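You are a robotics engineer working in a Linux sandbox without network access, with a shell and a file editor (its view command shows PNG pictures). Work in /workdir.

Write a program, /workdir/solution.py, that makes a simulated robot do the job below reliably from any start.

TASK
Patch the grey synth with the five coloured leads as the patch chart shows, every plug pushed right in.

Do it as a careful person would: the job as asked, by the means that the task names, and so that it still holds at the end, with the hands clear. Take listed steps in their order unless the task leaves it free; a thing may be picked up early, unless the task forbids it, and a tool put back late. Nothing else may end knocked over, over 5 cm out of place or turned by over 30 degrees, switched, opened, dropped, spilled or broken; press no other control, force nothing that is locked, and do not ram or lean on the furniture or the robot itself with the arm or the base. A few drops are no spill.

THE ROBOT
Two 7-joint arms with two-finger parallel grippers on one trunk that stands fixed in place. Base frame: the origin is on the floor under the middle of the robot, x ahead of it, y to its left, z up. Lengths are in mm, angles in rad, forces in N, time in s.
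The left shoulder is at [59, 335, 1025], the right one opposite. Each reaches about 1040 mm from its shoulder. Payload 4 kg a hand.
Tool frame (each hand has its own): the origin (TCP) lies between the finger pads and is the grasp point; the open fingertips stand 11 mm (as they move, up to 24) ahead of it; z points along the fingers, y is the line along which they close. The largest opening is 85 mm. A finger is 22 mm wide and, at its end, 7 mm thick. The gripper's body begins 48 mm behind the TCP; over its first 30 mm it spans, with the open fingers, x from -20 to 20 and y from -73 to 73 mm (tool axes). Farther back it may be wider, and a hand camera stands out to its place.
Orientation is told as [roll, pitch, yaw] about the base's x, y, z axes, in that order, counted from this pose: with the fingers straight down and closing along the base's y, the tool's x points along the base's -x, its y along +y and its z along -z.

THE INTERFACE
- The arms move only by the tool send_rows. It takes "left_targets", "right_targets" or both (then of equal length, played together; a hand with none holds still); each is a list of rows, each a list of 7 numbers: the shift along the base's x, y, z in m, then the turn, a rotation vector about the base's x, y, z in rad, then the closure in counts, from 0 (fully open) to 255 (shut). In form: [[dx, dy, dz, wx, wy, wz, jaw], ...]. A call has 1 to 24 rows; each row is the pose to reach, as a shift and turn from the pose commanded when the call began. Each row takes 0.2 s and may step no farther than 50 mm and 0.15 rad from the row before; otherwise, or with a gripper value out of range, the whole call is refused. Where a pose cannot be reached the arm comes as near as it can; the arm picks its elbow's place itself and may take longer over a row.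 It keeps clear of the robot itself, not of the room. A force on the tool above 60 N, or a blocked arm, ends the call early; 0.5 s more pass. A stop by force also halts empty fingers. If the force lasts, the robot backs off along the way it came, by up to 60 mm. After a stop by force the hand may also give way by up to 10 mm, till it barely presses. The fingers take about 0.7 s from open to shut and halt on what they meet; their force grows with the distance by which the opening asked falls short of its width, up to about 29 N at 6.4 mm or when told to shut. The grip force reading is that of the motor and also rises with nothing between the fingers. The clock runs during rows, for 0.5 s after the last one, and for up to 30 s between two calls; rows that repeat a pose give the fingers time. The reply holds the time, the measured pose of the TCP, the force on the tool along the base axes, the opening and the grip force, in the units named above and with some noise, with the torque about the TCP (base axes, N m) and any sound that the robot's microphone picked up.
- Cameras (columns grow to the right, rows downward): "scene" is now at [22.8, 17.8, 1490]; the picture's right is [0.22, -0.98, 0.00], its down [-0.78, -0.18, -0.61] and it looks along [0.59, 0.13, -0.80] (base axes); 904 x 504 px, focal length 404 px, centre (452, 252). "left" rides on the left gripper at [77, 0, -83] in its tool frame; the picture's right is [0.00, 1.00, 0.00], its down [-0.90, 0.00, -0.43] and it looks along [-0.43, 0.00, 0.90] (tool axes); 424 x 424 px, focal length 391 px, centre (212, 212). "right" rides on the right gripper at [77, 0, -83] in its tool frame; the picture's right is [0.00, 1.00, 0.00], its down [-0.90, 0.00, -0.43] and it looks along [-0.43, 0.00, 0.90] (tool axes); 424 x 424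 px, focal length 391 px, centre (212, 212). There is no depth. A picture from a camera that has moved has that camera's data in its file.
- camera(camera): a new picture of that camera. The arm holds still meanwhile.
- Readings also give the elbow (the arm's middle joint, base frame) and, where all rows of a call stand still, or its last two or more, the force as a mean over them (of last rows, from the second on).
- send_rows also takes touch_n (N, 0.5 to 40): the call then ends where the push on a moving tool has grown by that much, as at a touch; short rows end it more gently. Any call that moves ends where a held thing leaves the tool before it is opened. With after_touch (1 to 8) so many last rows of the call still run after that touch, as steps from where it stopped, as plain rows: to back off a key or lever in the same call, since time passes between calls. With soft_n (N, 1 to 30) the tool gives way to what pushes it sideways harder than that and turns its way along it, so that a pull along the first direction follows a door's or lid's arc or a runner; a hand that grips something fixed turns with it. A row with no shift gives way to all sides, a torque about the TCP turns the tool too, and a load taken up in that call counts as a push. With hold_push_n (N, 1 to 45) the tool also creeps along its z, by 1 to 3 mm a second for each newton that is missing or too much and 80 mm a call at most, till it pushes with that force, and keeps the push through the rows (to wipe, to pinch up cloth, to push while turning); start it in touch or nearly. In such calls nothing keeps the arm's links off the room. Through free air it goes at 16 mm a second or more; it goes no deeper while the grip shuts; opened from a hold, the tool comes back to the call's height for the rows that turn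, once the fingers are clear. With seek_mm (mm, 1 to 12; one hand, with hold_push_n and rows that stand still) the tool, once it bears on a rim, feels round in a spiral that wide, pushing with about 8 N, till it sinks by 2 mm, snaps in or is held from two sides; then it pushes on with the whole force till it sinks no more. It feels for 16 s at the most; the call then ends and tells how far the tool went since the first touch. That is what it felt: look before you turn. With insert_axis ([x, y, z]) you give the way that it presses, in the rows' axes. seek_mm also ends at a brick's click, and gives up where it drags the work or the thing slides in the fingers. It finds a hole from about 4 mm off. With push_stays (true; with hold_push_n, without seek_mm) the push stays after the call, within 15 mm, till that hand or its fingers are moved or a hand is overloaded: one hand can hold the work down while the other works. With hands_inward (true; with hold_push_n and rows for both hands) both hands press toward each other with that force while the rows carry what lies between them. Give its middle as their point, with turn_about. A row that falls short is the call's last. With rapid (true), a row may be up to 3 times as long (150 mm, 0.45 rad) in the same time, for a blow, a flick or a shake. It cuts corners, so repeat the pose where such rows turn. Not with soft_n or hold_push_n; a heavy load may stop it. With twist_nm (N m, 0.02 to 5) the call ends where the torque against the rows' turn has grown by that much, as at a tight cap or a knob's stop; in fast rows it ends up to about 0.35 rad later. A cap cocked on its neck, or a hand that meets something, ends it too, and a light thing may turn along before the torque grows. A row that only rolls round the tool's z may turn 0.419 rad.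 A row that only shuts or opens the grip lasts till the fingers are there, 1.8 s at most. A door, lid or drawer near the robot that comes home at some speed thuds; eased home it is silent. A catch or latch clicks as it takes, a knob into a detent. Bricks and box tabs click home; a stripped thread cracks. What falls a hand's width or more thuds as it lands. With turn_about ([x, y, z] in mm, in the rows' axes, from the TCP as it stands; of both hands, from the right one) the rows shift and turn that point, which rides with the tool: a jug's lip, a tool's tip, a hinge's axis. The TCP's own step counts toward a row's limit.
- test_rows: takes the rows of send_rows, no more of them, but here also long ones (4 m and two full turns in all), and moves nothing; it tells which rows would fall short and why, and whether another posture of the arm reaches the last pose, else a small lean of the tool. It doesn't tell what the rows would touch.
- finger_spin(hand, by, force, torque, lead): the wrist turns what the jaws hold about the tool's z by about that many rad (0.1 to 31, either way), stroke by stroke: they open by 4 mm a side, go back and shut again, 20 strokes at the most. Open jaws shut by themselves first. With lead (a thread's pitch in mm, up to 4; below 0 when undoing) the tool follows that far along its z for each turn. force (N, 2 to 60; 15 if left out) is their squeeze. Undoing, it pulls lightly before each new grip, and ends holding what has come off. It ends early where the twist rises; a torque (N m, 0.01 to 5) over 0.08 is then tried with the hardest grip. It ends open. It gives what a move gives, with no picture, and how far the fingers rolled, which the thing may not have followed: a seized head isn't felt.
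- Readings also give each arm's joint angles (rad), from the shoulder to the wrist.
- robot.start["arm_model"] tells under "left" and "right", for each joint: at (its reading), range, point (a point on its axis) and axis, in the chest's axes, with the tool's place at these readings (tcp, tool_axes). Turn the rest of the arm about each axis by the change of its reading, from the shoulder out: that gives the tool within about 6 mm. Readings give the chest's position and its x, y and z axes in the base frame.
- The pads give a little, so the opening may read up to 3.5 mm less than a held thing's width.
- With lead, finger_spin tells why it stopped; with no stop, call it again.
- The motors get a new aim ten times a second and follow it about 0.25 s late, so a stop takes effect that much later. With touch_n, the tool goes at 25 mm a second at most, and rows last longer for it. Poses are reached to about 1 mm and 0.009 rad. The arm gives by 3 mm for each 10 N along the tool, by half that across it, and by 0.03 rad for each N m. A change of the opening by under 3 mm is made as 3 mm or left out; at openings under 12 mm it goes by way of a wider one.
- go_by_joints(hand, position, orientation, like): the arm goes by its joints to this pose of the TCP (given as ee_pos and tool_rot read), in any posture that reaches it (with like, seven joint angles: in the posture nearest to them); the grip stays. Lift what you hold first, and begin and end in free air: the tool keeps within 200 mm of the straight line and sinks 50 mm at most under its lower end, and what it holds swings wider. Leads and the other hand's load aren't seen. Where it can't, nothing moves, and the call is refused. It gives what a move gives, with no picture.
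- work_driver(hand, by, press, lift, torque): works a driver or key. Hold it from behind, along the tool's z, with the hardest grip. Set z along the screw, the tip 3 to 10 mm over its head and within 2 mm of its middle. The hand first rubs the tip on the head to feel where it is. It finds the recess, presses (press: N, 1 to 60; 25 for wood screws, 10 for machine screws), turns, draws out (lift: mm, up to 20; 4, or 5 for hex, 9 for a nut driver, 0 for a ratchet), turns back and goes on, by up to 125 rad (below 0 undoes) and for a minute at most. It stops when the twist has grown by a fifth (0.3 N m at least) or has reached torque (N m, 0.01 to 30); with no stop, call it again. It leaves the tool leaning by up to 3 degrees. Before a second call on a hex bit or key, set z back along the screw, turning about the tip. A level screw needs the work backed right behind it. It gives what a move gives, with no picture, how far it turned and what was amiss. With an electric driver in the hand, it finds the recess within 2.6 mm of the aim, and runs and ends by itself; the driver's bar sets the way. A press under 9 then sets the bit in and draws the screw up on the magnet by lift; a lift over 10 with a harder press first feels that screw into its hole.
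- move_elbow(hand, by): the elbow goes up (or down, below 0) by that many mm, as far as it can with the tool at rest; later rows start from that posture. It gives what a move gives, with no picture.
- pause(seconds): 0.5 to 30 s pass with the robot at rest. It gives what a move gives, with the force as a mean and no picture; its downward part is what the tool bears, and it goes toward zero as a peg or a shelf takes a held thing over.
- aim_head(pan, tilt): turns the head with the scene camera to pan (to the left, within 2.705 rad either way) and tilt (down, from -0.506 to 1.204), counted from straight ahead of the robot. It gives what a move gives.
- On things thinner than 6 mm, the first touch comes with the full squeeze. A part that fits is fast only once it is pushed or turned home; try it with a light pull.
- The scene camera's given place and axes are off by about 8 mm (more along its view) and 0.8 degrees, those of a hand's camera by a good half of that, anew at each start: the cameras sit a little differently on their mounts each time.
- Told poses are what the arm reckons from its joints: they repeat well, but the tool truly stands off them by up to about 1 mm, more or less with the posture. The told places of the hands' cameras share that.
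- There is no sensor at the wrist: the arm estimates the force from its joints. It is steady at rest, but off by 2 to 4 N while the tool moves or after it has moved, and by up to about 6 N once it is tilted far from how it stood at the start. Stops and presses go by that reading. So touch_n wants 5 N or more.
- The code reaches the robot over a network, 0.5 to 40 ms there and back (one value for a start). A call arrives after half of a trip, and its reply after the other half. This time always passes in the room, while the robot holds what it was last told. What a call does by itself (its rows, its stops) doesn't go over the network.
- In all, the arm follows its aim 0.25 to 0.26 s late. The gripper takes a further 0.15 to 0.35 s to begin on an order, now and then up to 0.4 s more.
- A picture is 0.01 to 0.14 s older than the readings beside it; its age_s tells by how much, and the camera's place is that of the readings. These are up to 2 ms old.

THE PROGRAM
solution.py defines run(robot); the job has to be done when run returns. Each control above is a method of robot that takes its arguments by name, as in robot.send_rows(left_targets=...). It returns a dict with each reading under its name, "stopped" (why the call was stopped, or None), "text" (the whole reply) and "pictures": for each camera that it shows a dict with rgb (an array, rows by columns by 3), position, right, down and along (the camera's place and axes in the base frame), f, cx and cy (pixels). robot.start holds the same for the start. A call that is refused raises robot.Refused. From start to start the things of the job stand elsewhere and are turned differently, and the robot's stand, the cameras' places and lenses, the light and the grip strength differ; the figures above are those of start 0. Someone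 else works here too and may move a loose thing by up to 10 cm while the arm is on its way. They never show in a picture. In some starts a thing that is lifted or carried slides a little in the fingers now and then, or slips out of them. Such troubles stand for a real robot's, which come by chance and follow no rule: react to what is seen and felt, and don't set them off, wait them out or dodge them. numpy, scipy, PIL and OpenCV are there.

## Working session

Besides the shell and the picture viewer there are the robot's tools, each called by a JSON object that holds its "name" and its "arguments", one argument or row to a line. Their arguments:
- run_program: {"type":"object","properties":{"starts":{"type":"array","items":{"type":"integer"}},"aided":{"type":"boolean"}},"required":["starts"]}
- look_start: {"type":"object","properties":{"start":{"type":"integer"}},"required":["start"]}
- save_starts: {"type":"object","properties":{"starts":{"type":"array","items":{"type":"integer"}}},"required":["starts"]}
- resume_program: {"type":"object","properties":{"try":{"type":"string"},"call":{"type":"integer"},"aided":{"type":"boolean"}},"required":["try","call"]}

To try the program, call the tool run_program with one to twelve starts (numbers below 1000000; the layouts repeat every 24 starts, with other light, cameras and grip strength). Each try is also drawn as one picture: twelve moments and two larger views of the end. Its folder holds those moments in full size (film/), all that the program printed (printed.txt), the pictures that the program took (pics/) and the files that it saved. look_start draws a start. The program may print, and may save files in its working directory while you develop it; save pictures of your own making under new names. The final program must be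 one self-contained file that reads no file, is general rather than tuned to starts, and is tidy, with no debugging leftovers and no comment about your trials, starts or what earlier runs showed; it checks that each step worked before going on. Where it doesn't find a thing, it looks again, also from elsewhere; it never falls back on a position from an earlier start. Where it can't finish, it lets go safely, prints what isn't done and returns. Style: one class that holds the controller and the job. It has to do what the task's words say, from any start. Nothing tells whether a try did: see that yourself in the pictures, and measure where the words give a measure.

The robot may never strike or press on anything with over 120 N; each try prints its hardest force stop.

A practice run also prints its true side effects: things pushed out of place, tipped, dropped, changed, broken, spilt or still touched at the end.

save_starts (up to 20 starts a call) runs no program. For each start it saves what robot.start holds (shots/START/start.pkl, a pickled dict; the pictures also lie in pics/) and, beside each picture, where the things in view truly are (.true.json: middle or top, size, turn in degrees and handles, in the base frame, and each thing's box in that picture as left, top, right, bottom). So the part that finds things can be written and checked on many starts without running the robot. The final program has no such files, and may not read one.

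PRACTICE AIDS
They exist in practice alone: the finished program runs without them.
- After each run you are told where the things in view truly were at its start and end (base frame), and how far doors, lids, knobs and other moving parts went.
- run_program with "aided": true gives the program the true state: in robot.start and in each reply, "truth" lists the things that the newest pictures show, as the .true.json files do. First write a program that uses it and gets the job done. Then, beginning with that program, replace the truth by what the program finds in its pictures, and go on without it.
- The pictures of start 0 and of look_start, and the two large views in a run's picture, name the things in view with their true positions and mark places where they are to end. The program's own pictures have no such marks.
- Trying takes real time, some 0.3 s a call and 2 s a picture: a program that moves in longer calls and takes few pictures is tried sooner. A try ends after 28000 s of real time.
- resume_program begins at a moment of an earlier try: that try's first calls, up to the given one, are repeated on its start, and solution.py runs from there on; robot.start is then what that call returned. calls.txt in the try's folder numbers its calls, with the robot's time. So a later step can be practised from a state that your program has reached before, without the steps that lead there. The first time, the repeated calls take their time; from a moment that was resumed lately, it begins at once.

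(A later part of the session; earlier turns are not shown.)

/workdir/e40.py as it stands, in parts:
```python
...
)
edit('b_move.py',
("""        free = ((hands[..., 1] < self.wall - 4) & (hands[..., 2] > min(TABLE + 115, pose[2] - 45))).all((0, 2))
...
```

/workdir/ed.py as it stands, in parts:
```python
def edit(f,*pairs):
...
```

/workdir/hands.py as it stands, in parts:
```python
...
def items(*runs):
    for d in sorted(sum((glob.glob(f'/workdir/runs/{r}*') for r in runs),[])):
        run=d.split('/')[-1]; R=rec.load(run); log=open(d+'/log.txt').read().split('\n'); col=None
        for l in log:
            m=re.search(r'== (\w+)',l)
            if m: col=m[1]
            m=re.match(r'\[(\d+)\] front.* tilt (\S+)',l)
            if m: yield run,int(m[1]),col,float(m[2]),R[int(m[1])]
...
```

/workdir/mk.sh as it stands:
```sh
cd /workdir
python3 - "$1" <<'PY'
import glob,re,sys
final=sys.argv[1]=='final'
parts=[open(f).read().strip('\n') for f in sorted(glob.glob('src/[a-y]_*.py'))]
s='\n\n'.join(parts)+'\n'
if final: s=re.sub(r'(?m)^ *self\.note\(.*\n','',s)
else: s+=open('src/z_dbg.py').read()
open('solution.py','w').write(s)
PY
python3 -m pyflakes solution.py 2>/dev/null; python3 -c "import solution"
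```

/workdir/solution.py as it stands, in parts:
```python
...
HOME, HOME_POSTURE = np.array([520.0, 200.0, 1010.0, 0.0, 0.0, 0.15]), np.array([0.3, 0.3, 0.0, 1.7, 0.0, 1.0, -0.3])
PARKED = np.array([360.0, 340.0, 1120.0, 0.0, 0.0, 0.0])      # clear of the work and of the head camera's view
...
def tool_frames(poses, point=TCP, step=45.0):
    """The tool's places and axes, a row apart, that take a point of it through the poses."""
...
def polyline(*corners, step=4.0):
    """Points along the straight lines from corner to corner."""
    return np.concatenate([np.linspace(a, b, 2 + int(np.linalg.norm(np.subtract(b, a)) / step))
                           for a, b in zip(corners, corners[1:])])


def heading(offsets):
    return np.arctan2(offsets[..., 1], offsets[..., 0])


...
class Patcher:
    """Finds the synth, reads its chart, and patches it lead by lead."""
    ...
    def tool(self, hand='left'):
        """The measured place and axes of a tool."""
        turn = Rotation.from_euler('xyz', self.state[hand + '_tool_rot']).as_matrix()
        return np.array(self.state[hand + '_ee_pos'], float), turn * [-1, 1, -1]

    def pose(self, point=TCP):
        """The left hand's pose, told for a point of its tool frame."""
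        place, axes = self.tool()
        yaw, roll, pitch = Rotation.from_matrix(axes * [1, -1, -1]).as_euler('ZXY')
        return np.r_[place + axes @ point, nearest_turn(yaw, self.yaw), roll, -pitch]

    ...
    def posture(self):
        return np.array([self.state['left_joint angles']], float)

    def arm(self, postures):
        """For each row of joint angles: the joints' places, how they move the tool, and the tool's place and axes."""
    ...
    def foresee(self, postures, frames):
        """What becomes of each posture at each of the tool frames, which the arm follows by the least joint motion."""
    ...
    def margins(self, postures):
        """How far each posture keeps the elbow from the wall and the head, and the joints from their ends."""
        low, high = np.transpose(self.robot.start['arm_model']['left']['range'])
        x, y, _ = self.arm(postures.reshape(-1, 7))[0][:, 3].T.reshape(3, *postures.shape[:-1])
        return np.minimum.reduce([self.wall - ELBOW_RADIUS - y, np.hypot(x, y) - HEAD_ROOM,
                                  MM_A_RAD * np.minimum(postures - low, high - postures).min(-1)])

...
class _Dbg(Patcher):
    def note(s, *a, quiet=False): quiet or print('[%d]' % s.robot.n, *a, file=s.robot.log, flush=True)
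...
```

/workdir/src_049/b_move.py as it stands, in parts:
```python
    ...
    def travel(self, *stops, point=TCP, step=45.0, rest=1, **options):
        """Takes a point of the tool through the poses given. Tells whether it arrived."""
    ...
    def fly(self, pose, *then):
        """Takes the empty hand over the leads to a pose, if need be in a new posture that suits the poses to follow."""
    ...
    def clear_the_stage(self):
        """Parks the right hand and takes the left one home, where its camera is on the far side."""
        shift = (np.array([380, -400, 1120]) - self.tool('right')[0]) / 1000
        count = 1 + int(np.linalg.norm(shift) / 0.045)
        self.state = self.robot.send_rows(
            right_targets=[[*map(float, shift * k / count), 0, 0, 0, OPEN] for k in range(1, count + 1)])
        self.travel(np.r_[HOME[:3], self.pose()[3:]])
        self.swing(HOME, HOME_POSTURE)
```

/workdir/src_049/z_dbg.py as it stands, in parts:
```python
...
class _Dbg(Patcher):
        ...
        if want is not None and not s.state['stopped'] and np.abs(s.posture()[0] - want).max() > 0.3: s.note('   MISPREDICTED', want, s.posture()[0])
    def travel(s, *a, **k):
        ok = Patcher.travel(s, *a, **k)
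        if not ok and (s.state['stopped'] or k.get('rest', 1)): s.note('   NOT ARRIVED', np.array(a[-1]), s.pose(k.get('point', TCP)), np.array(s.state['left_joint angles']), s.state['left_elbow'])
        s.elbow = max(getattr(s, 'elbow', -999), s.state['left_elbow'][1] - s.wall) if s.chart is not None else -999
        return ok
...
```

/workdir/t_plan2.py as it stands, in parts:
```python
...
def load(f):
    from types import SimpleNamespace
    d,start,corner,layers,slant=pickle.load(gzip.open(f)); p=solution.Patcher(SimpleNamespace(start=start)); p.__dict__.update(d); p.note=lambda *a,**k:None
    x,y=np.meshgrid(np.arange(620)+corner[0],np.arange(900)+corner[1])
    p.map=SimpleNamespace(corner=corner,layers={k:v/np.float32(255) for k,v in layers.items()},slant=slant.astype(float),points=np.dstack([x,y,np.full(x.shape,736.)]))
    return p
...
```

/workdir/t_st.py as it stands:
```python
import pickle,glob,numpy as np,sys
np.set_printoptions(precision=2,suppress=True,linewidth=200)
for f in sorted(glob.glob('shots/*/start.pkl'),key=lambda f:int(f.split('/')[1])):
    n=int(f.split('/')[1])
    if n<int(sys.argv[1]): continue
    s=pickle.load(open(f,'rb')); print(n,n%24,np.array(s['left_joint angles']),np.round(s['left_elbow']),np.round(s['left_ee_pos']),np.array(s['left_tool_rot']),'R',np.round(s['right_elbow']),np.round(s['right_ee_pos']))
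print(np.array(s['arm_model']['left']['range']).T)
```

{"name": "save_starts", "arguments": {
  "starts": [500040,500041,500042,500043,500044,500045,500046,500047,500048,500049,500050,500051,500052,500053,500054,500055,500056,500057,500058,500059]
}}

```text
shots/500040: start.pkl, pics/000_scene.true.json, pics/000_right.true.json, pics/000_left.true.json
shots/500041: start.pkl, pics/000_scene.true.json, pics/000_right.true.json, pics/000_left.true.json
shots/500042: start.pkl, pics/000_scene.true.json, pics/000_right.true.json, pics/000_left.true.json
shots/500043: start.pkl, pics/000_scene.true.json, pics/000_right.true.json, pics/000_left.true.json
shots/500044: start.pkl, pics/000_scene.true.json, pics/000_right.true.json, pics/000_left.true.json
shots/500045: start.pkl, pics/000_scene.true.json, pics/000_right.true.json, pics/000_left.true.json
shots/500046: start.pkl, pics/000_scene.true.json, pics/000_right.true.json, pics/000_left.true.json
shots/500047: start.pkl, pics/000_scene.true.json, pics/000_right.true.json, pics/000_left.true.json
shots/500048: start.pkl, pics/000_scene.true.json, pics/000_right.true.json, pics/000_left.true.json
shots/500049: start.pkl, pics/000_scene.true.json, pics/000_right.true.json, pics/000_left.true.json
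shots/500050: start.pkl, pics/000_scene.true.json, pics/000_right.true.json, pics/000_left.true.json
shots/500051: start.pkl, pics/000_scene.true.json, pics/000_right.true.json, pics/000_left.true.json
shots/500052: start.pkl, pics/000_scene.true.json, pics/000_right.true.json, pics/000_left.true.json
shots/500053: start.pkl, pics/000_scene.true.json, pics/000_right.true.json, pics/000_left.true.json
shots/500054: start.pkl, pics/000_scene.true.json, pics/000_right.true.json, pics/000_left.true.json
shots/500055: start.pkl, pics/000_scene.true.json, pics/000_right.true.json, pics/000_left.true.json
shots/500056: start.pkl, pics/000_scene.true.json, pics/000_right.true.json, pics/000_left.true.json
shots/500057: start.pkl, pics/000_scene.true.json, pics/000_right.true.json, pics/000_left.true.json
shots/500058: start.pkl, pics/000_scene.true.json, pics/000_right.true.json, pics/000_left.true.json
shots/500059: start.pkl, pics/000_scene.true.json, pics/000_right.true.json, pics/000_left.true.json
```

{"name": "save_starts", "arguments": {
  "starts": [500060,500061,500062,500063,500064,500065,500066,500067,500068,500069,500070,500071,500072,500073,500074,500075,500076,500077,500078,500079]
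}}

```text
shots/500060: start.pkl, pics/000_scene.true.json, pics/000_right.true.json, pics/000_left.true.json
shots/500061: start.pkl, pics/000_scene.true.json, pics/000_right.true.json, pics/000_left.true.json
shots/500062: start.pkl, pics/000_scene.true.json, pics/000_right.true.json, pics/000_left.true.json
shots/500063: start.pkl, pics/000_scene.true.json, pics/000_right.true.json, pics/000_left.true.json
shots/500064: start.pkl, pics/000_scene.true.json, pics/000_right.true.json, pics/000_left.true.json
shots/500065: start.pkl, pics/000_scene.true.json, pics/000_right.true.json, pics/000_left.true.json
shots/500066: start.pkl, pics/000_scene.true.json, pics/000_right.true.json, pics/000_left.true.json
shots/500067: start.pkl, pics/000_scene.true.json, pics/000_right.true.json, pics/000_left.true.json
shots/500068: start.pkl, pics/000_scene.true.json, pics/000_right.true.json, pics/000_left.true.json
shots/500069: start.pkl, pics/000_scene.true.json, pics/000_right.true.json, pics/000_left.true.json
shots/500070: start.pkl, pics/000_scene.true.json, pics/000_right.true.json, pics/000_left.true.json
shots/500071: start.pkl, pics/000_scene.true.json, pics/000_right.true.json, pics/000_left.true.json
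shots/500072: start.pkl, pics/000_scene.true.json, pics/000_right.true.json, pics/000_left.true.json
shots/500073: start.pkl, pics/000_scene.true.json, pics/000_right.true.json, pics/000_left.true.json
shots/500074: start.pkl, pics/000_scene.true.json, pics/000_right.true.json, pics/000_left.true.json
shots/500075: start.pkl, pics/000_scene.true.json, pics/000_right.true.json, pics/000_left.true.json
shots/500076: start.pkl, pics/000_scene.true.json, pics/000_right.true.json, pics/000_left.true.json
shots/500077: start.pkl, pics/000_scene.true.json, pics/000_right.true.json, pics/000_left.true.json
shots/500078: start.pkl, pics/000_scene.true.json, pics/000_right.true.json, pics/000_left.true.json
shots/500079: start.pkl, pics/000_scene.true.json, pics/000_right.true.json, pics/000_left.true.json
```

{"name": "save_starts", "arguments": {
  "starts": [500080,500081,500082,500083,500084,500085,500086,500087,500088,500089,500090,500091,500092,500093,500094,500095,500096,500097,500098,500099]
}}

```text
shots/500080: start.pkl, pics/000_scene.true.json, pics/000_right.true.json, pics/000_left.true.json
shots/500081: start.pkl, pics/000_scene.true.json, pics/000_right.true.json, pics/000_left.true.json
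shots/500082: start.pkl, pics/000_scene.true.json, pics/000_right.true.json, pics/000_left.true.json
shots/500083: start.pkl, pics/000_scene.true.json, pics/000_right.true.json, pics/000_left.true.json
shots/500084: start.pkl, pics/000_scene.true.json, pics/000_right.true.json, pics/000_left.true.json
shots/500085: start.pkl, pics/000_scene.true.json, pics/000_right.true.json, pics/000_left.true.json
shots/500086: start.pkl, pics/000_scene.true.json, pics/000_right.true.json, pics/000_left.true.json
shots/500087: start.pkl, pics/000_scene.true.json, pics/000_right.true.json, pics/000_left.true.json
shots/500088: start.pkl, pics/000_scene.true.json, pics/000_right.true.json, pics/000_left.true.json
shots/500089: start.pkl, pics/000_scene.true.json, pics/000_right.true.json, pics/000_left.true.json
shots/500090: start.pkl, pics/000_scene.true.json, pics/000_right.true.json, pics/000_left.true.json
shots/500091: start.pkl, pics/000_scene.true.json, pics/000_right.true.json, pics/000_left.true.json
shots/500092: start.pkl, pics/000_scene.true.json, pics/000_right.true.json, pics/000_left.true.json
shots/500093: start.pkl, pics/000_scene.true.json, pics/000_right.true.json, pics/000_left.true.json
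shots/500094: start.pkl, pics/000_scene.true.json, pics/000_right.true.json, pics/000_left.true.json
shots/500095: start.pkl, pics/000_scene.true.json, pics/000_right.true.json, pics/000_left.true.json
shots/500096: start.pkl, pics/000_scene.true.json, pics/000_right.true.json, pics/000_left.true.json
shots/500097: start.pkl, pics/000_scene.true.json, pics/000_right.true.json, pics/000_left.true.json
shots/500098: start.pkl, pics/000_scene.true.json, pics/000_right.true.json, pics/000_left.true.json
shots/500099: start.pkl, pics/000_scene.true.json, pics/000_right.true.json, pics/000_left.true.json
```

```bash
cd /workdir && python3 t_st.py 500000 | cut -c1-112 | sort -t'[' -k3 | awk '{print}' > /tmp/st.txt; python3 - <<'E'
import pickle,glob,numpy as np
np.set_printoptions(precision=2,suppress=True,linewidth=200)
S=[(int(f.split('/')[1]),pickle.load(open(f,'rb'))) for f in glob.glob('shots/*/start.pkl')]
S.sort(key=lambda x:-x[1]['left_elbow'][1])
print(len(S))
for n,s in S[:22]+S[-5:]: print(n,n%24,np.array(s['left_joint angles']),np.round(s['left_elbow']),np.round(s['left_ee_pos']))
Q=np.array([s['left_joint angles'] for n,s in S]); print(Q.min(0),Q.max(0))
Q=np.array([s['right_joint angles'] for n,s in S]); print(Q.min(0),Q.max(0))
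for k in ('left_ee_pos','right_ee_pos','right_elbow'):
    Q=np.array([s[k] for n,s in S]); print(k,Q.min(0),Q.max(0))
E
```

```text
129
500057 17 [ 1.89 -0.52  1.4   1.64  0.51  1.6   2.64] [ 133.  519. 1394.] [ 406.  362. 1097.]
288068 20 [ 2.09 -0.3   1.5   1.6   0.3   1.56  2.55] [ 129.  429. 1428.] [ 387.  248. 1118.]
500029 13 [-0.66  0.35 -1.06  1.45  0.31  1.51  2.75] [ 166.  423. 1421.] [ 454.  298. 1097.]
500088 0 [-0.5   0.45 -0.79  1.52  0.32  1.31  2.82] [ 213.  421. 1406.] [ 499.  318. 1017.]
500025 9 [-0.46  0.34 -0.8   1.53  0.25  1.37  2.77] [ 180.  397. 1423.] [ 466.  280. 1053.]
4 4 [-0.5   0.3  -0.8   1.52  0.23  1.41  2.82] [ 164.  395. 1427.] [ 458.  293. 1068.]
500060 20 [-0.57  0.26 -0.82  1.45  0.19  1.51  2.9 ] [ 142.  391. 1433.] [ 446.  310. 1108.]
500019 3 [-0.47  0.29 -0.78  1.41  0.2   1.52  2.85] [ 160.  389. 1429.] [ 458.  292. 1106.]
1 1 [-0.38  0.33 -0.72  1.46  0.22  1.44  2.79] [ 179.  385. 1425.] [ 470.  273. 1075.]
500005 13 [-0.33  0.34 -0.61  1.63  0.21  1.24  2.81] [ 188.  380. 1423.] [ 467.  278. 1012.]
500016 0 [-0.29  0.32 -0.59  1.54  0.18  1.33  2.83] [ 181.  373. 1426.] [ 470.  273. 1044.]
288020 20 [-0.33  0.22 -0.48  1.55  0.1   1.4   2.98] [ 144.  365. 1436.] [ 448.  308. 1072.]
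500071 7 [-0.22  0.27 -0.46  1.46  0.12  1.45  2.9 ] [ 165.  360. 1431.] [ 467.  279. 1083.]
500053 13 [-0.25  0.21 -0.39  1.5   0.08  1.45  3.  ] [ 142.  357. 1437.] [ 450.  305. 1089.]
22 22 [-0.18  0.27 -0.4   1.49  0.1   1.4   2.92] [ 166.  355. 1431.] [ 467.  279. 1070.]
13 13 [-0.2   0.23 -0.37  1.48  0.08  1.45  2.97] [ 150.  354. 1435.] [ 457.  294. 1087.]
288044 20 [-0.24  0.19 -0.36  1.43  0.07  1.53  3.03] [ 134.  354. 1438.] [ 445.  311. 1117.]
500086 22 [-0.18  0.24 -0.37  1.44  0.08  1.48  2.96] [ 153.  353. 1434.] [ 460.  290. 1096.]
0 0 [-0.14  0.3  -0.38  1.57  0.12  1.29  2.88] [ 182.  353. 1427.] [ 472.  269. 1031.]
500062 22 [-0.21  0.14 -0.58  1.58  0.08  1.44  2.77] [ 112.  348. 1442.] [ 400.  227. 1094.]
500002 10 [-0.11  0.15  0.39  1.47 -0.06  1.54 -2.64] [ 123.  343. 1441.] [ 402.  487. 1120.]
500018 2 [-0.17  0.11 -0.51  1.53  0.05  1.52  2.81] [ 101.  343. 1443.] [ 395.  235. 1118.]
500031 15 [ 1.04  0.39  1.45  1.59 -0.39  1.5  -2.72] [ 154.  191. 1411.] [ 443.  315. 1077.]
500021 5 [ 0.98  0.41  1.3   1.69 -0.41  1.36 -2.75] [ 166.  191. 1408.] [ 452.  301. 1029.]
500067 3 [ 1.06  0.4   1.53  1.57 -0.4   1.56 -2.67] [ 152.  189. 1411.] [ 435.  326. 1095.]
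500065 1 [ 1.    0.45  1.35  1.64 -0.45  1.41 -2.74] [ 171.  175. 1400.] [ 459.  291. 1039.]
500095 7 [-2.29 -0.79 -1.16  1.62 -0.74  1.82 -2.09] [ 252.   96. 1317.] [ 408.  358. 1081.]
[-2.29 -0.79 -1.16  1.25 -0.74  1.24 -3.  ] [2.09 0.67 1.53 1.69 0.51 1.82 3.03]
[-0.32  0.25 -0.69  1.12 -0.41  1.24 -2.48] [0.91 0.62 0.94 1.55 0.36 1.62 2.52]
left_ee_pos [ 381.   227.2 1011.5] [ 559.2  507.2 1121.3]
right_ee_pos [ 372.5 -578.6  991.1] [ 536.8   39.4 1121. ]
right_elbow [ 142.  -388.9 1369.1] [ 298.  -192.8 1432. ]
```

```bash
cd /workdir && cat > t_st2.py <<'E'
import pickle,glob,numpy as np,re
from solution import *
walls={}
for f in glob.glob('runs/0[34]*/log.txt'):
    m=re.search(r'wall (\d+)',open(f).read())
    if m: walls[int(re.findall(r'start(\d+)',f)[0])%24]=int(m[1])
print(sorted(walls.items()))
rows=[]
for f in glob.glob('shots/*/start.pkl'):
    n=int(f.split('/')[1]); s=pickle.load(open(f,'rb')); p=Patcher(SimpleNamespace(start=s))
    via=np.r_[HOME_POSTURE[:6],p.posture()[0,6]]
    yaw=heading(p.arm(via[None])[3][0][:,0]); pose=np.r_[HOME[:3],yaw,0,0]
    via=p.foresee(via[None],tool_frames([pose]*3))[-1,0]
    way=np.linspace(p.posture()[0],via,20); J,_,P,A=p.arm(way)
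    H=(P[:,None]+p.outline@A.transpose(0,2,1))
    stray=KDTree(polyline(P[0],P[-1])).query(P)[0].max()
    w=walls[n%24]
    rows.append((n,w-J[:,3,1].max(),J[:,3,1].max()-J[0,3,1],w-H[...,1].max(),H[...,1].max()-H[0,:,1].max(),stray,H[...,2].min(),np.hypot(*J[:,3,:2].T).min(),np.abs(via[6])))
R=np.array(rows); print('n, elbow gap, elbow gain, hand gap, hand gain, stray, low, head, j7')
print(R.min(0),R.max(0),sep='\n')
for k in (1,3): print(R[np.argsort(R[:,k])[:5]])
print(R[np.isin(R[:,0],[500057,288068,500095])])
E
python3 t_st2.py
```

```text
[(0, 492), (1, 488), (2, 489), (3, 485), (4, 496), (5, 491), (6, 533), (7, 499), (8, 543), (9, 487), (10, 589), (11, 597), (12, 595), (13, 493), (14, 489), (15, 493), (16, 487), (17, 584), (18, 577), (19, 490), (20, 493), (21, 536), (22, 490), (23, 588)]
n, elbow gap, elbow gain, hand gap, hand gain, stray, low, head, j7
[  0.    64.21   0.     3.57   0.     2.86 964.41 145.53   2.06]
[500099.      310.56    258.36    199.08     57.09    138.76    987.      367.81      3.06]
[[288068.       64.21      0.      180.47      0.       65.91    987.      295.38      2.58]
 [500057.       65.56      0.      158.22      0.      113.63    987.      309.37      2.67]
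 [500029.       69.98      0.      131.16      0.        7.93    987.      367.7       2.78]
 [500088.       70.35      0.      109.36      0.       10.13    979.71    367.75      2.85]
 [500025.       89.82      0.      142.91      0.        6.5     987.      367.6       2.8 ]]
[[500008.      187.28      0.        3.57      0.       19.26    987.      347.09      2.69]
 [500056.      200.48     41.72      4.2       0.       23.24    986.51    320.28      2.5 ]
 [500091.      198.5      66.16      4.41      0.       28.25    978.09    311.35      2.41]
 [    14.      202.46     50.14      9.35      0.       22.22    974.88    345.13      2.48]
 [500054.      202.61     57.12     10.14      0.       26.11    968.44    367.69      2.45]]
[[500095.      145.17    258.36     19.73     57.09    138.76    987.      145.53      2.06]
 [500057.       65.56      0.      158.22      0.      113.63    987.      309.37      2.67]
 [288068.       64.21      0.      180.47      0.       65.91    987.      295.38      2.58]]
```

```bash
cd /workdir && cat > t_st3.py <<'E'
import pickle,glob,numpy as np,re
from solution import *
walls=dict([(0, 492), (1, 488), (2, 489), (3, 485), (4, 496), (5, 491), (6, 533), (7, 499), (8, 543), (9, 487), (10, 589), (11, 597), (12, 595), (13, 493), (14, 489), (15, 493), (16, 487), (17, 584), (18, 577), (19, 490), (20, 493), (21, 536), (22, 490), (23, 588)])
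rng=np.random.default_rng(0); rows=[]
def ev(p,way,w):
    J,_,P,A=p.arm(way); H=(P[:,None]+p.outline@A.transpose(0,2,1))
    return [w-J[1:,3,1].max(),J[:,3,1].max()-J[0,3,1],w-H[1:,:,1].max(),KDTree(polyline(P[0],P[-1])).query(P)[0].max(),H[...,2].min(),np.hypot(*J[:,3,:2].T).min()]
for f in sorted(glob.glob('shots/*/start.pkl')):
    n=int(f.split('/')[1]); s=pickle.load(open(f,'rb')); p=Patcher(SimpleNamespace(start=s)); w=walls[n%24]
    for k in range(3):
        sg=rng.choice([-1,1]); j1=sg*rng.uniform(1.6,2.5)
        g=np.array([j1,-0.5,j1-sg*0.7,1.6,sg*0.5,1.6,sg*2.4])
        q=p.foresee(g[None],[p.tool()]*8)[-1,0] if k else p.posture()[0]
        if np.abs(q).max()>3.05 or p.arm(q[None])[0][0,3,1]>w-60 or np.linalg.norm(p.arm(q[None])[2][0]-p.tool()[0])>3: continue
        if p.margins(q[None])[0]>0:
            c=p.foresee(q[None],tool_frames([p.pose(),np.r_[HOME[:3],p.pose()[3:]]]))[:,0]; c=c[:max(2,np.cumprod(p.margins(c)>0).sum())]; mode=0
        else:
            via=np.r_[HOME_POSTURE[:6],q[6]]; pose=np.r_[HOME[:3],heading(p.arm(via[None])[3][0][:,0]),0,0]
            c=np.linspace(q,p.foresee(via[None],tool_frames([pose]*3))[-1,0],20); mode=1
        rows.append([n,k>0,mode,q[0],q[1],*ev(p,c,w),*ev(p,np.linspace(c[-1],HOME_POSTURE,20),w)])
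R=np.array(rows); np.set_printoptions(precision=1)
print('n odd mode j1 j2 | elbow gap, gain, hand gap, stray, low, head x2')
for odd in (0,1):
  for mode in (0,1):
    S=R[(R[:,1]==odd)&(R[:,2]==mode)]; print(odd,mode,len(S)); print(S.min(0)[3:],S.max(0)[3:],sep='\n')
S=R[R[:,1]==1]
print(S[np.argsort(-S[:,14])[:8]]); print(S[np.argsort(S[:,13])[:5]]); print(R[R[:,0]==500095])
E
python3 t_st3.py
```

```text
n odd mode j1 j2 | elbow gap, gain, hand gap, stray, low, head x2
0 0 119
[ -2.3  -0.8 122.5   0.   39.8   0.  986.8 236.  143.6   0.   74.5   3.2 937.7  73.6]
[   1.1    0.7  421.6    6.3  205.6    2.  1060.2  414.8  298.6  309.8  271.3  265.   964.8  348.9]
0 1 10
[ -0.7  -0.5  72.2   0.  115.3   3.2 979.7 295.4 186.7  12.1 205.2   2.  964.5 348.5]
[  2.1   0.4 116.6   0.  182.7 113.6 987.  367.7 285.6  12.2 304.2   2.1 964.6 348.9]
1 0 112
[ -2.9  -0.7 270.5   0.   39.8   0.  986.8 179.8 142.1 151.6 101.3 149.4 964.3 119.4]
[  -1.8   -0.2  449.4    0.   193.7    2.  1002.8  282.9  254.8  270.4  226.   226.5  964.8  221.7]
1 1 4
[ -1.8  -0.6  74.6   0.   62.3  95.3 987.  148.  190.6  11.9 175.1   2.  964.4 348.6]
[  2.   -0.5 134.3 247.1 163.2 168.6 987.  309.6 296.3  12.2 314.7   2.1 964.6 348.8]
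[[500057.       1.       0.      -2.2     -0.5    449.4      0.     190.6      1.6    986.9    226.2    242.8    270.4    199.6    226.5    964.6    119.4]
 [500029.       1.       0.      -2.2     -0.6    380.6      0.     155.3      2.     987.     231.     151.5    269.7    108.6    226.5    964.5    120.1]
 [    22.       1.       0.      -2.2     -0.6    391.8      0.     173.5      1.3    987.     230.3    148.6    269.4    105.8    226.3    964.5    120.4]
 [500069.       1.       0.      -2.2     -0.6    383.6      0.     148.8      2.     987.     228.9    149.6    269.6    106.8    226.2    964.5    120.2]
 [    22.       1.       0.      -2.2     -0.6    391.       0.     173.5      1.3    987.     230.2    148.5    268.7    106.     225.9    964.5    121. ]
 [500016.       1.       0.      -2.2     -0.7    399.6      0.     179.3      0.     987.     229.9    150.9    268.6    108.3    225.8    964.5    120.7]
 [     4.       1.       0.      -2.2     -0.6    394.9      0.     170.5      1.3    986.9    228.     154.7    269.4    112.3    225.8    964.5    120.3]
 [500067.       1.       0.      -2.2     -0.5    363.8      0.     126.4      0.     987.     228.7    143.6    268.6    101.3    225.8    964.7    121. ]]
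[[500067.       1.       0.      -2.2     -0.5    363.8      0.     126.4      0.     987.     228.7    143.6    268.6    101.3    225.8    964.7    121. ]
 [     9.       1.       0.      -2.2     -0.6    365.6      0.     139.9      2.     986.9    230.3    145.6    268.4    103.6    225.6    964.6    121. ]
 [500043.       1.       0.      -2.2     -0.5    351.8      0.     128.8      0.     987.     229.1    142.7    259.     104.4    220.1    964.6    129.5]
 [500065.       1.       0.      -2.2     -0.7    391.5      0.     163.1      1.3    987.     229.7    146.7    268.     104.5    225.3    964.7    121.5]
 [500091.       1.       0.      -2.5     -0.6    316.7      0.      40.4      1.3    986.9    242.4    142.7    258.5    104.7    219.5    964.3    130.1]]
[[500095.       0.       0.      -2.3     -0.8    421.6      0.     108.3      1.6    987.     266.1    160.     309.8     93.6    265.     964.4     73.6]
 [500095.       1.       0.      -2.2     -0.5    359.3      0.     108.3      1.6    987.     226.3    157.1    263.6    116.8    222.5    964.4    125.6]]
```

```bash
cd /workdir && python3 - <<'E'
s=open('t_st3.py').read()
i=s.index('        if p.margins(q[None])[0]>0:'); j=s.index('        rows.append')
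s=s[:i]+"        c=np.linspace(q,[q[0],0,q[0]-0.4,1.5,0,np.pi-1.5,q[6]],20); mode=int(q[0]>0)\n"+s[j:]
s=s.replace("print(S[np.argsort(-S[:,14])[:8]]); print(S[np.argsort(S[:,13])[:5]]);","")
open('t_st4.py','w').write(s)
E
python3 t_st4.py
```

```text
  File "/workdir/t_st4.py", line 23
    print(R[R[:,0]==500095])
IndentationError: unexpected indent
```

```bash
cd /workdir && sed -i 's/^ print(R\[R/print(R[R/' t_st4.py && python3 t_st4.py
```

```text
n odd mode j1 j2 | elbow gap, gain, hand gap, stray, low, head x2
0 0 27
[ -2.3  -0.8  74.5   0.   37.8   1.4 988.8 249.1 114.9   0.  147.9  10.7 964.4 320.2]
[  -0.     0.4  258.6  221.   200.1   43.4 1098.3  340.9  259.    67.6  274.2   36.   964.7  340.9]
0 1 102
[  0.1  -0.5  69.9   0.   15.8   3.1 989.4 242.1 153.2   0.  169.   10.4 964.3 285.2]
[   2.1    0.7  262.6  155.2  182.8   49.4 1098.6  341.2  269.     0.   319.3   22.4  964.8  341.2]
1 0 114
[ -2.9  -0.7 167.7  26.6  14.9  11.9 988.5 155.2  96.6  53.4 129.1  29.6 964.3 317.5]
[  -1.8   -0.2  283.2  217.3  200.9   49.2 1096.8  316.1  208.6   79.8  241.4   41.6  964.8  325. ]
1 1 2
[   1.9   -0.6   72.9    0.   115.3   11.2 1011.9  326.6  269.1    0.   319.3   20.1  964.6  287.5]
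[   2.    -0.5   75.3    0.   165.8   24.7 1073.8  327.8  280.8    0.   329.9   21.5  964.6  290.5]
[[500095.       0.       0.      -2.3     -0.8    182.5    221.      72.8     43.4   1035.9    249.1    114.9     67.6    147.9     36.     964.4    320.2]
 [500095.       1.       0.      -2.2     -0.5    181.5    159.      85.6     29.    1053.4    229.3    116.5     65.     151.1     34.8    964.4    321.1]]
```

```bash
cd /workdir && cat > e42.py <<'E'
from ed import edit
edit('b_move.py',
('''        """Parks the right hand and takes the left one home, where its camera is on the far side."""
''','''        """Parks the right hand and takes the left one home, where its camera is on the far side.

        It goes by way of an upright upper arm, about which the shoulder can unwind without swinging the elbow out.
        """
'''),
("""        self.travel(np.r_[HOME[:3], self.pose()[3:]])
""","""        first, *_, last = self.posture()[0]
        upright = np.array([[first, 0, first - 0.4, np.pi / 2, 0, np.pi / 2, last]])
        _, _, (place,), (axes,) = self.arm(upright)
        self.swing(np.r_[place, heading(axes[:, 0]), 0, 0], *upright)
"""))
E
PYTHONPATH=/workdir python3 e42.py && sh mk.sh && cat >> solution.py <<'E'

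class _Exp(_Dbg):
    def swing(s, *a):
        r = _Dbg.swing(s, *a); s.note('swing', r, s.state['time_s'], a[1], s.posture()[0], s.pose(), s.state['left_elbow']); return r
    def run(s): s.clear_the_stage(); s.fly(PARKED); s.note(s.posture(), s.pose())
_Dbg = _Exp
E
```

```text
(no output)
```

{"name": "run_program", "arguments": {
  "starts": [500057,288068,500095,500029,500008,500065]
}}

```text
start 500057: the program ran to its end; ended at 5 s after 1 calls; force stops 0; side effects: none; picture: runs/056_start500057/film.png
truly, at the start (base frame, mm): green patch lead middle [504.0, 467.0, 733.0]; green plug middle [597.0, 471.0, 736.0], turned -100.0 degrees; green plug middle [590.0, 429.0, 736.0], turned -100.0 degrees; red patch lead middle [486.0, 385.0, 733.0]; red plug middle [574.0, 352.0, 736.0], turned -124.0 degrees; red plug middle [550.0, 317.0, 736.0], turned -124.0 degrees; white patch lead middle [469.0, 188.0, 733.0]; white plug middle [544.0, 246.0, 736.0], turned -66.0 degrees; white plug middle [560.0, 207.0, 736.0], turned -66.0 degrees; yellow patch lead middle [520.0, 173.0, 733.0]; yellow plug middle [613.0, 159.0, 736.0], turned -111.0 degrees; yellow plug middle [597.0, 121.0, 736.0], turned -112.0 degrees; blue patch lead middle [533.0, 14.0, 733.0]; blue plug middle [613.0, 64.0, 736.0], turned -72.0 degrees; blue plug middle [626.0, 24.0, 736.0], turned -71.0 degrees; model head middle [511.0, -156.0, 740.0], turned -60.0 degrees
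truly, at the end (base frame, mm): green patch lead middle [504.0, 467.0, 733.0]; green plug middle [597.0, 471.0, 736.0], turned -100.0 degrees; green plug middle [590.0, 429.0, 736.0], turned -100.0 degrees; red patch lead middle [486.0, 385.0, 733.0]; red plug middle [574.0, 352.0, 736.0], turned -124.0 degrees; red plug middle [550.0, 317.0, 736.0], turned -124.0 degrees; white patch lead middle [469.0, 188.0, 733.0]; white plug middle [544.0, 246.0, 736.0], turned -66.0 degrees; white plug middle [560.0, 207.0, 736.0], turned -66.0 degrees; yellow patch lead middle [520.0, 173.0, 733.0]; yellow plug middle [613.0, 159.0, 736.0], turned -111.0 degrees; yellow plug middle [597.0, 121.0, 736.0], turned -112.0 degrees; blue patch lead middle [533.0, 14.0, 733.0]; blue plug middle [613.0, 64.0, 736.0], turned -72.0 degrees; blue plug middle [626.0, 24.0, 736.0], turned -71.0 degrees; model hip block middle [515.0, -260.0, 742.0], turned -78.0 degrees
EXC
filled 0 time 4.8 attempts 0

start 288068: the program ran to its end; ended at 4 s after 1 calls; force stops 0; side effects: none; picture: runs/056_start288068/film.png
truly, at the start (base frame, mm): green patch lead middle [514.0, 380.0, 733.0]; green plug middle [607.0, 371.0, 736.0], turned -108.0 degrees; green plug middle [594.0, 331.0, 736.0], turned -108.0 degrees; red patch lead middle [558.0, 203.0, 734.0]; red plug middle [639.0, 252.0, 736.0], turned -72.0 degrees; red plug middle [651.0, 211.0, 736.0], turned -70.0 degrees; white patch lead middle [569.0, 195.0, 735.0]; white plug middle [658.0, 160.0, 736.0], turned -121.0 degrees; white plug middle [629.0, 126.0, 736.0], turned -127.0 degrees; yellow patch lead middle [468.0, -17.0, 733.0]; yellow plug middle [527.0, 56.0, 736.0], turned -52.0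 degrees; yellow plug middle [553.0, 23.0, 736.0], turned -52.0 degrees; blue patch lead middle [566.0, -62.0, 733.0]; blue plug middle [648.0, -15.0, 736.0], turned -74.0 degrees; blue plug middle [660.0, -56.0, 736.0], turned -74.0 degrees; model head middle [511.0, -256.0, 740.0], turned -60.0 degrees
truly, at the end (base frame, mm): green patch lead middle [514.0, 380.0, 733.0]; green plug middle [607.0, 371.0, 736.0], turned -108.0 degrees; green plug middle [594.0, 331.0, 736.0], turned -108.0 degrees; red patch lead middle [558.0, 203.0, 734.0]; red plug middle [639.0, 252.0, 736.0], turned -72.0 degrees; red plug middle [651.0, 211.0, 736.0], turned -70.0 degrees; white patch lead middle [569.0, 195.0, 735.0]; white plug middle [658.0, 160.0, 736.0], turned -121.0 degrees; white plug middle [629.0, 126.0, 736.0], turned -127.0 degrees; yellow patch lead middle [468.0, -17.0, 733.0]; yellow plug middle [527.0, 56.0, 736.0], turned -52.0 degrees; yellow plug middle [553.0, 23.0, 736.0], turned -52.0 degrees; blue patch lead middle [566.0, -62.0, 733.0]; blue plug middle [648.0, -15.0, 736.0], turned -74.0 degrees; blue plug middle [660.0, -56.0, 736.0], turned -74.0 degrees; model hip block middle [515.0, -360.0, 742.0], turned -78.0 degrees
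EXC
filled 0 time 4.0 attempts 0

start 500095: the program ran to its end; ended at 4 s after 1 calls; force stops 0; side effects: none; picture: runs/056_start500095/film.png
truly, at the start (base frame, mm): green patch lead middle [603.0, 352.0, 733.0]; green plug middle [690.0, 387.0, 736.0], turned -81.0 degrees; green plug middle [697.0, 345.0, 736.0], turned -81.0 degrees; red patch lead middle [501.0, 248.0, 733.0]; red plug middle [595.0, 249.0, 736.0], turned -103.0 degrees; red plug middle [586.0, 208.0, 736.0], turned -102.0 degrees; white patch lead middle [502.0, 133.0, 733.0]; white plug middle [595.0, 126.0, 736.0], turned -107.0 degrees; white plug middle [583.0, 86.0, 736.0], turned -107.0 degrees; yellow patch lead middle [454.0, 39.0, 733.0]; yellow plug middle [548.0, 43.0, 736.0], turned -100.0 degrees; yellow plug middle [541.0, 2.0, 736.0], turned -100.0 degrees; blue patch lead middle [595.0, -146.0, 733.0]; blue plug middle [666.0, -85.0, 736.0], turned -62.0 degrees; blue plug middle [685.0, -122.0, 736.0], turned -62.0 degrees; model head middle [511.0, -256.0, 740.0], turned -60.0 degrees
truly, at the end (base frame, mm): green patch lead middle [603.0, 352.0, 733.0]; green plug middle [690.0, 387.0, 736.0], turned -81.0 degrees; green plug middle [697.0, 345.0, 736.0], turned -81.0 degrees; red patch lead middle [501.0, 248.0, 733.0]; red plug middle [595.0, 249.0, 736.0], turned -103.0 degrees; red plug middle [586.0, 208.0, 736.0], turned -102.0 degrees; white patch lead middle [502.0, 133.0, 733.0]; white plug middle [595.0, 126.0, 736.0], turned -107.0 degrees; white plug middle [583.0, 86.0, 736.0], turned -107.0 degrees; yellow patch lead middle [454.0, 39.0, 733.0]; yellow plug middle [548.0, 43.0, 736.0], turned -100.0 degrees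; yellow plug middle [541.0, 2.0, 736.0], turned -100.0 degrees; blue patch lead middle [595.0, -146.0, 733.0]; blue plug middle [666.0, -85.0, 736.0], turned -62.0 degrees; blue plug middle [685.0, -122.0, 736.0], turned -62.0 degrees; model hip block middle [515.0, -360.0, 742.0], turned -78.0 degrees
EXC
filled 0 time 3.6 attempts 0

start 500029: the program ran to its end; ended at 4 s after 1 calls; force stops 0; side effects: none; picture: runs/056_start500029/film.png
truly, at the start (base frame, mm): green patch lead middle [591.0, 367.0, 733.0]; green plug middle [676.0, 406.0, 736.0], turned -78.0 degrees; green plug middle [685.0, 365.0, 736.0], turned -78.0 degrees; red patch lead middle [525.0, 209.0, 733.0]; red plug middle [601.0, 263.0, 736.0], turned -68.0 degrees; red plug middle [617.0, 224.0, 736.0], turned -68.0 degrees; white patch lead middle [484.0, 88.0, 734.0]; white plug middle [553.0, 151.0, 736.0], turned -58.0 degrees; white plug middle [573.0, 115.0, 736.0], turned -63.0 degrees; yellow patch lead middle [538.0, 50.0, 733.0]; yellow plug middle [632.0, 55.0, 736.0], turned -100.0 degrees; yellow plug middle [625.0, 13.0, 736.0], turned -100.0 degrees; blue patch lead middle [612.0, -125.0, 733.0]; blue plug middle [705.0, -136.0, 736.0], turned -110.0 degrees; blue plug middle [691.0, -175.0, 736.0], turned -110.0 degrees; model head middle [511.0, -255.0, 740.0], turned -60.0 degrees
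truly, at the end (base frame, mm): green patch lead middle [591.0, 367.0, 733.0]; green plug middle [676.0, 406.0, 736.0], turned -78.0 degrees; green plug middle [685.0, 365.0, 736.0], turned -78.0 degrees; red patch lead middle [525.0, 209.0, 733.0]; red plug middle [601.0, 263.0, 736.0], turned -68.0 degrees; red plug middle [617.0, 224.0, 736.0], turned -68.0 degrees; white patch lead middle [484.0, 88.0, 734.0]; white plug middle [553.0, 151.0, 736.0], turned -58.0 degrees; white plug middle [573.0, 115.0, 736.0], turned -63.0 degrees; yellow patch lead middle [538.0, 50.0, 733.0]; yellow plug middle [632.0, 55.0, 736.0], turned -100.0 degrees; yellow plug middle [625.0, 13.0, 736.0], turned -100.0 degrees; blue patch lead middle [612.0, -125.0, 733.0]; blue plug middle [705.0, -136.0, 736.0], turned -110.0 degrees; blue plug middle [691.0, -175.0, 736.0], turned -110.0 degrees; model hip block middle [515.0, -360.0, 742.0], turned -78.0 degrees
EXC
filled 0 time 3.7 attempts 0

start 500008: the program ran to its end; ended at 4 s after 1 calls; force stops 0; side effects: none; picture: runs/056_start500008/film.png
truly, at the start (base frame, mm): green patch lead middle [573.0, 386.0, 733.0]; green plug middle [666.0, 375.0, 736.0], turned -109.0 degrees; green plug middle [652.0, 335.0, 736.0], turned -109.0 degrees; red patch lead middle [462.0, 271.0, 733.0]; red plug middle [553.0, 245.0, 736.0], turned -119.0 degrees; red plug middle [532.0, 209.0, 736.0], turned -119.0 degrees; white patch lead middle [438.0, 120.0, 733.0]; white plug middle [530.0, 136.0, 736.0], turned -93.0 degrees; white plug middle [529.0, 94.0, 736.0], turned -93.0 degrees; yellow patch lead middle [561.0, -124.0, 733.0]; yellow plug middle [627.0, -57.0, 736.0], turned -58.0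 degrees; yellow plug middle [650.0, -93.0, 736.0], turned -58.0 degrees; blue patch lead middle [467.0, -146.0, 733.0]; blue plug middle [531.0, -78.0, 736.0], turned -56.0 degrees; blue plug middle [554.0, -113.0, 736.0], turned -57.0 degrees; model head middle [461.0, -255.0, 740.0], turned -60.0 degrees
truly, at the end (base frame, mm): green patch lead middle [573.0, 386.0, 733.0]; green plug middle [666.0, 375.0, 736.0], turned -109.0 degrees; green plug middle [652.0, 335.0, 736.0], turned -109.0 degrees; red patch lead middle [462.0, 271.0, 733.0]; red plug middle [553.0, 245.0, 736.0], turned -119.0 degrees; red plug middle [532.0, 209.0, 736.0], turned -119.0 degrees; white patch lead middle [438.0, 120.0, 733.0]; white plug middle [530.0, 136.0, 736.0], turned -93.0 degrees; white plug middle [529.0, 94.0, 736.0], turned -93.0 degrees; yellow patch lead middle [561.0, -124.0, 733.0]; yellow plug middle [627.0, -57.0, 736.0], turned -58.0 degrees; yellow plug middle [650.0, -93.0, 736.0], turned -58.0 degrees; blue patch lead middle [467.0, -146.0, 733.0]; blue plug middle [531.0, -78.0, 736.0], turned -56.0 degrees; blue plug middle [554.0, -113.0, 736.0], turned -57.0 degrees; model hip block middle [465.0, -360.0, 742.0], turned -78.0 degrees
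EXC
filled 0 time 3.5 attempts 0

start 500065: the program ran to its end; ended at 6 s after 1 calls; force stops 0; side effects: none; picture: runs/056_start500065/film.png
truly, at the start (base frame, mm): green patch lead middle [603.0, 371.0, 733.0]; green plug middle [693.0, 398.0, 736.0], turned -85.0 degrees; green plug middle [696.0, 356.0, 736.0], turned -85.0 degrees; red patch lead middle [508.0, 251.0, 733.0]; red plug middle [602.0, 258.0, 736.0], turned -99.0 degrees; red plug middle [595.0, 216.0, 736.0], turned -99.0 degrees; white patch lead middle [515.0, 157.0, 733.0]; white plug middle [605.0, 129.0, 736.0], turned -120.0 degrees; white plug middle [584.0, 93.0, 736.0], turned -120.0 degrees; yellow patch lead middle [488.0, 25.0, 733.0]; yellow plug middle [579.0, 51.0, 736.0], turned -87.0 degrees; yellow plug middle [581.0, 9.0, 736.0], turned -87.0 degrees; blue patch lead middle [483.0, -102.0, 733.0]; blue plug middle [576.0, -87.0, 736.0], turned -94.0 degrees; blue plug middle [573.0, -129.0, 736.0], turned -94.0 degrees; patch synth middle [728.0, 92.0, 780.0], turned -99.0 degrees
truly, at the end (base frame, mm): green patch lead middle [603.0, 371.0, 733.0]; green plug middle [693.0, 398.0, 736.0], turned -85.0 degrees; green plug middle [696.0, 356.0, 736.0], turned -85.0 degrees; red patch lead middle [508.0, 251.0, 733.0]; red plug middle [602.0, 258.0, 736.0], turned -99.0 degrees; red plug middle [595.0, 216.0, 736.0], turned -99.0 degrees; white patch lead middle [515.0, 157.0, 733.0]; white plug middle [605.0, 129.0, 736.0], turned -120.0 degrees; white plug middle [584.0, 93.0, 736.0], turned -120.0 degrees; yellow patch lead middle [488.0, 25.0, 733.0]; yellow plug middle [579.0, 51.0, 736.0], turned -87.0 degrees; yellow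 plug middle [581.0, 9.0, 736.0], turned -87.0 degrees; blue patch lead middle [483.0, -102.0, 733.0]; blue plug middle [576.0, -87.0, 736.0], turned -94.0 degrees; blue plug middle [573.0, -129.0, 736.0], turned -94.0 degrees; model hip block middle [515.0, -360.0, 742.0], turned -78.0 degrees
EXC
filled 0 time 5.8 attempts 0
```

```bash
cd /workdir && for d in runs/050_*; do echo "## $d"; cat $d/log.txt | cut -c1-240; done; sh mk.sh
```

```text
## runs/050_*cat: 'runs/050_*/log.txt': No such file or directory
```

```bash
cd /workdir && cat runs/056_start500057/log.txt
```

```text
Traceback (most recent call last):
  File "solution.py", line 1413, in run
    try: p.run()
         ~~~~~^^
  File "solution.py", line 1421, in run
    def run(s): s.clear_the_stage(); s.fly(PARKED); s.note(s.posture(), s.pose())
                ~~~~~~~~~~~~~~~~~^^
  File "solution.py", line 452, in clear_the_stage
    self.swing(np.r_[place, heading(axes[:, 0]), 0, 0], *upright)
    ~~~~~~~~~~^^^^^^^^^^^^^^^^^^^^^^^^^^^^^^^^^^^^^^^^^^^^^^^^^^^
  File "solution.py", line 1420, in swing
    r = _Dbg.swing(s, *a); s.note('swing', r, s.state['time_s'], a[1], s.posture()[0], s.pose(), s.state['left_elbow']); return r
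  File "solution.py", line 1420, in swing
    r = _Dbg.swing(s, *a); s.note('swing', r, s.state['time_s'], a[1], s.posture()[0], s.pose(), s.state['left_elbow']); return r
  File "solution.py", line 1420, in swing
    r = _Dbg.swing(s, *a); s.note('swing', r, s.state['time_s'], a[1], s.posture()[0], s.pose(), s.state['left_elbow']); return r
RecursionError: maximum recursion depth exceeded
[1] end 4.8 real 2 elbow 0 0
```

```bash
cd /workdir && python3 - <<'E'
from ed import edit
edit('z_dbg.py',("    def travel(s, *a, **k):\n","""    def swing(s, *a):
        r = Patcher.swing(s, *a); s.note('swing', r, s.state['time_s'], a[1], s.posture()[0], s.pose(), s.state['left_elbow'], quiet=s.robot.n > 4); return r
    def travel(s, *a, **k):
"""))
E
sed -i 's/| grep -v -E "^\\\[\[1-6\]\\\] " //' un.sh; cat un.sh; sh mk.sh
```

```text
# usage: un.sh RUN : the unusual events of a batch
for d in runs/$1_*; do echo "## $d probes $(grep -c ' probe ' $d/log.txt)"; grep -E "\] +elbow .* -> [0-9]|ROCK CUT|REFUSED|NOT ARR|stalled|stopped|leant|again|Trace|unsettled|heard|no jacks|lay$|\] end" $d/log.txt | cut -c1-150; done
```

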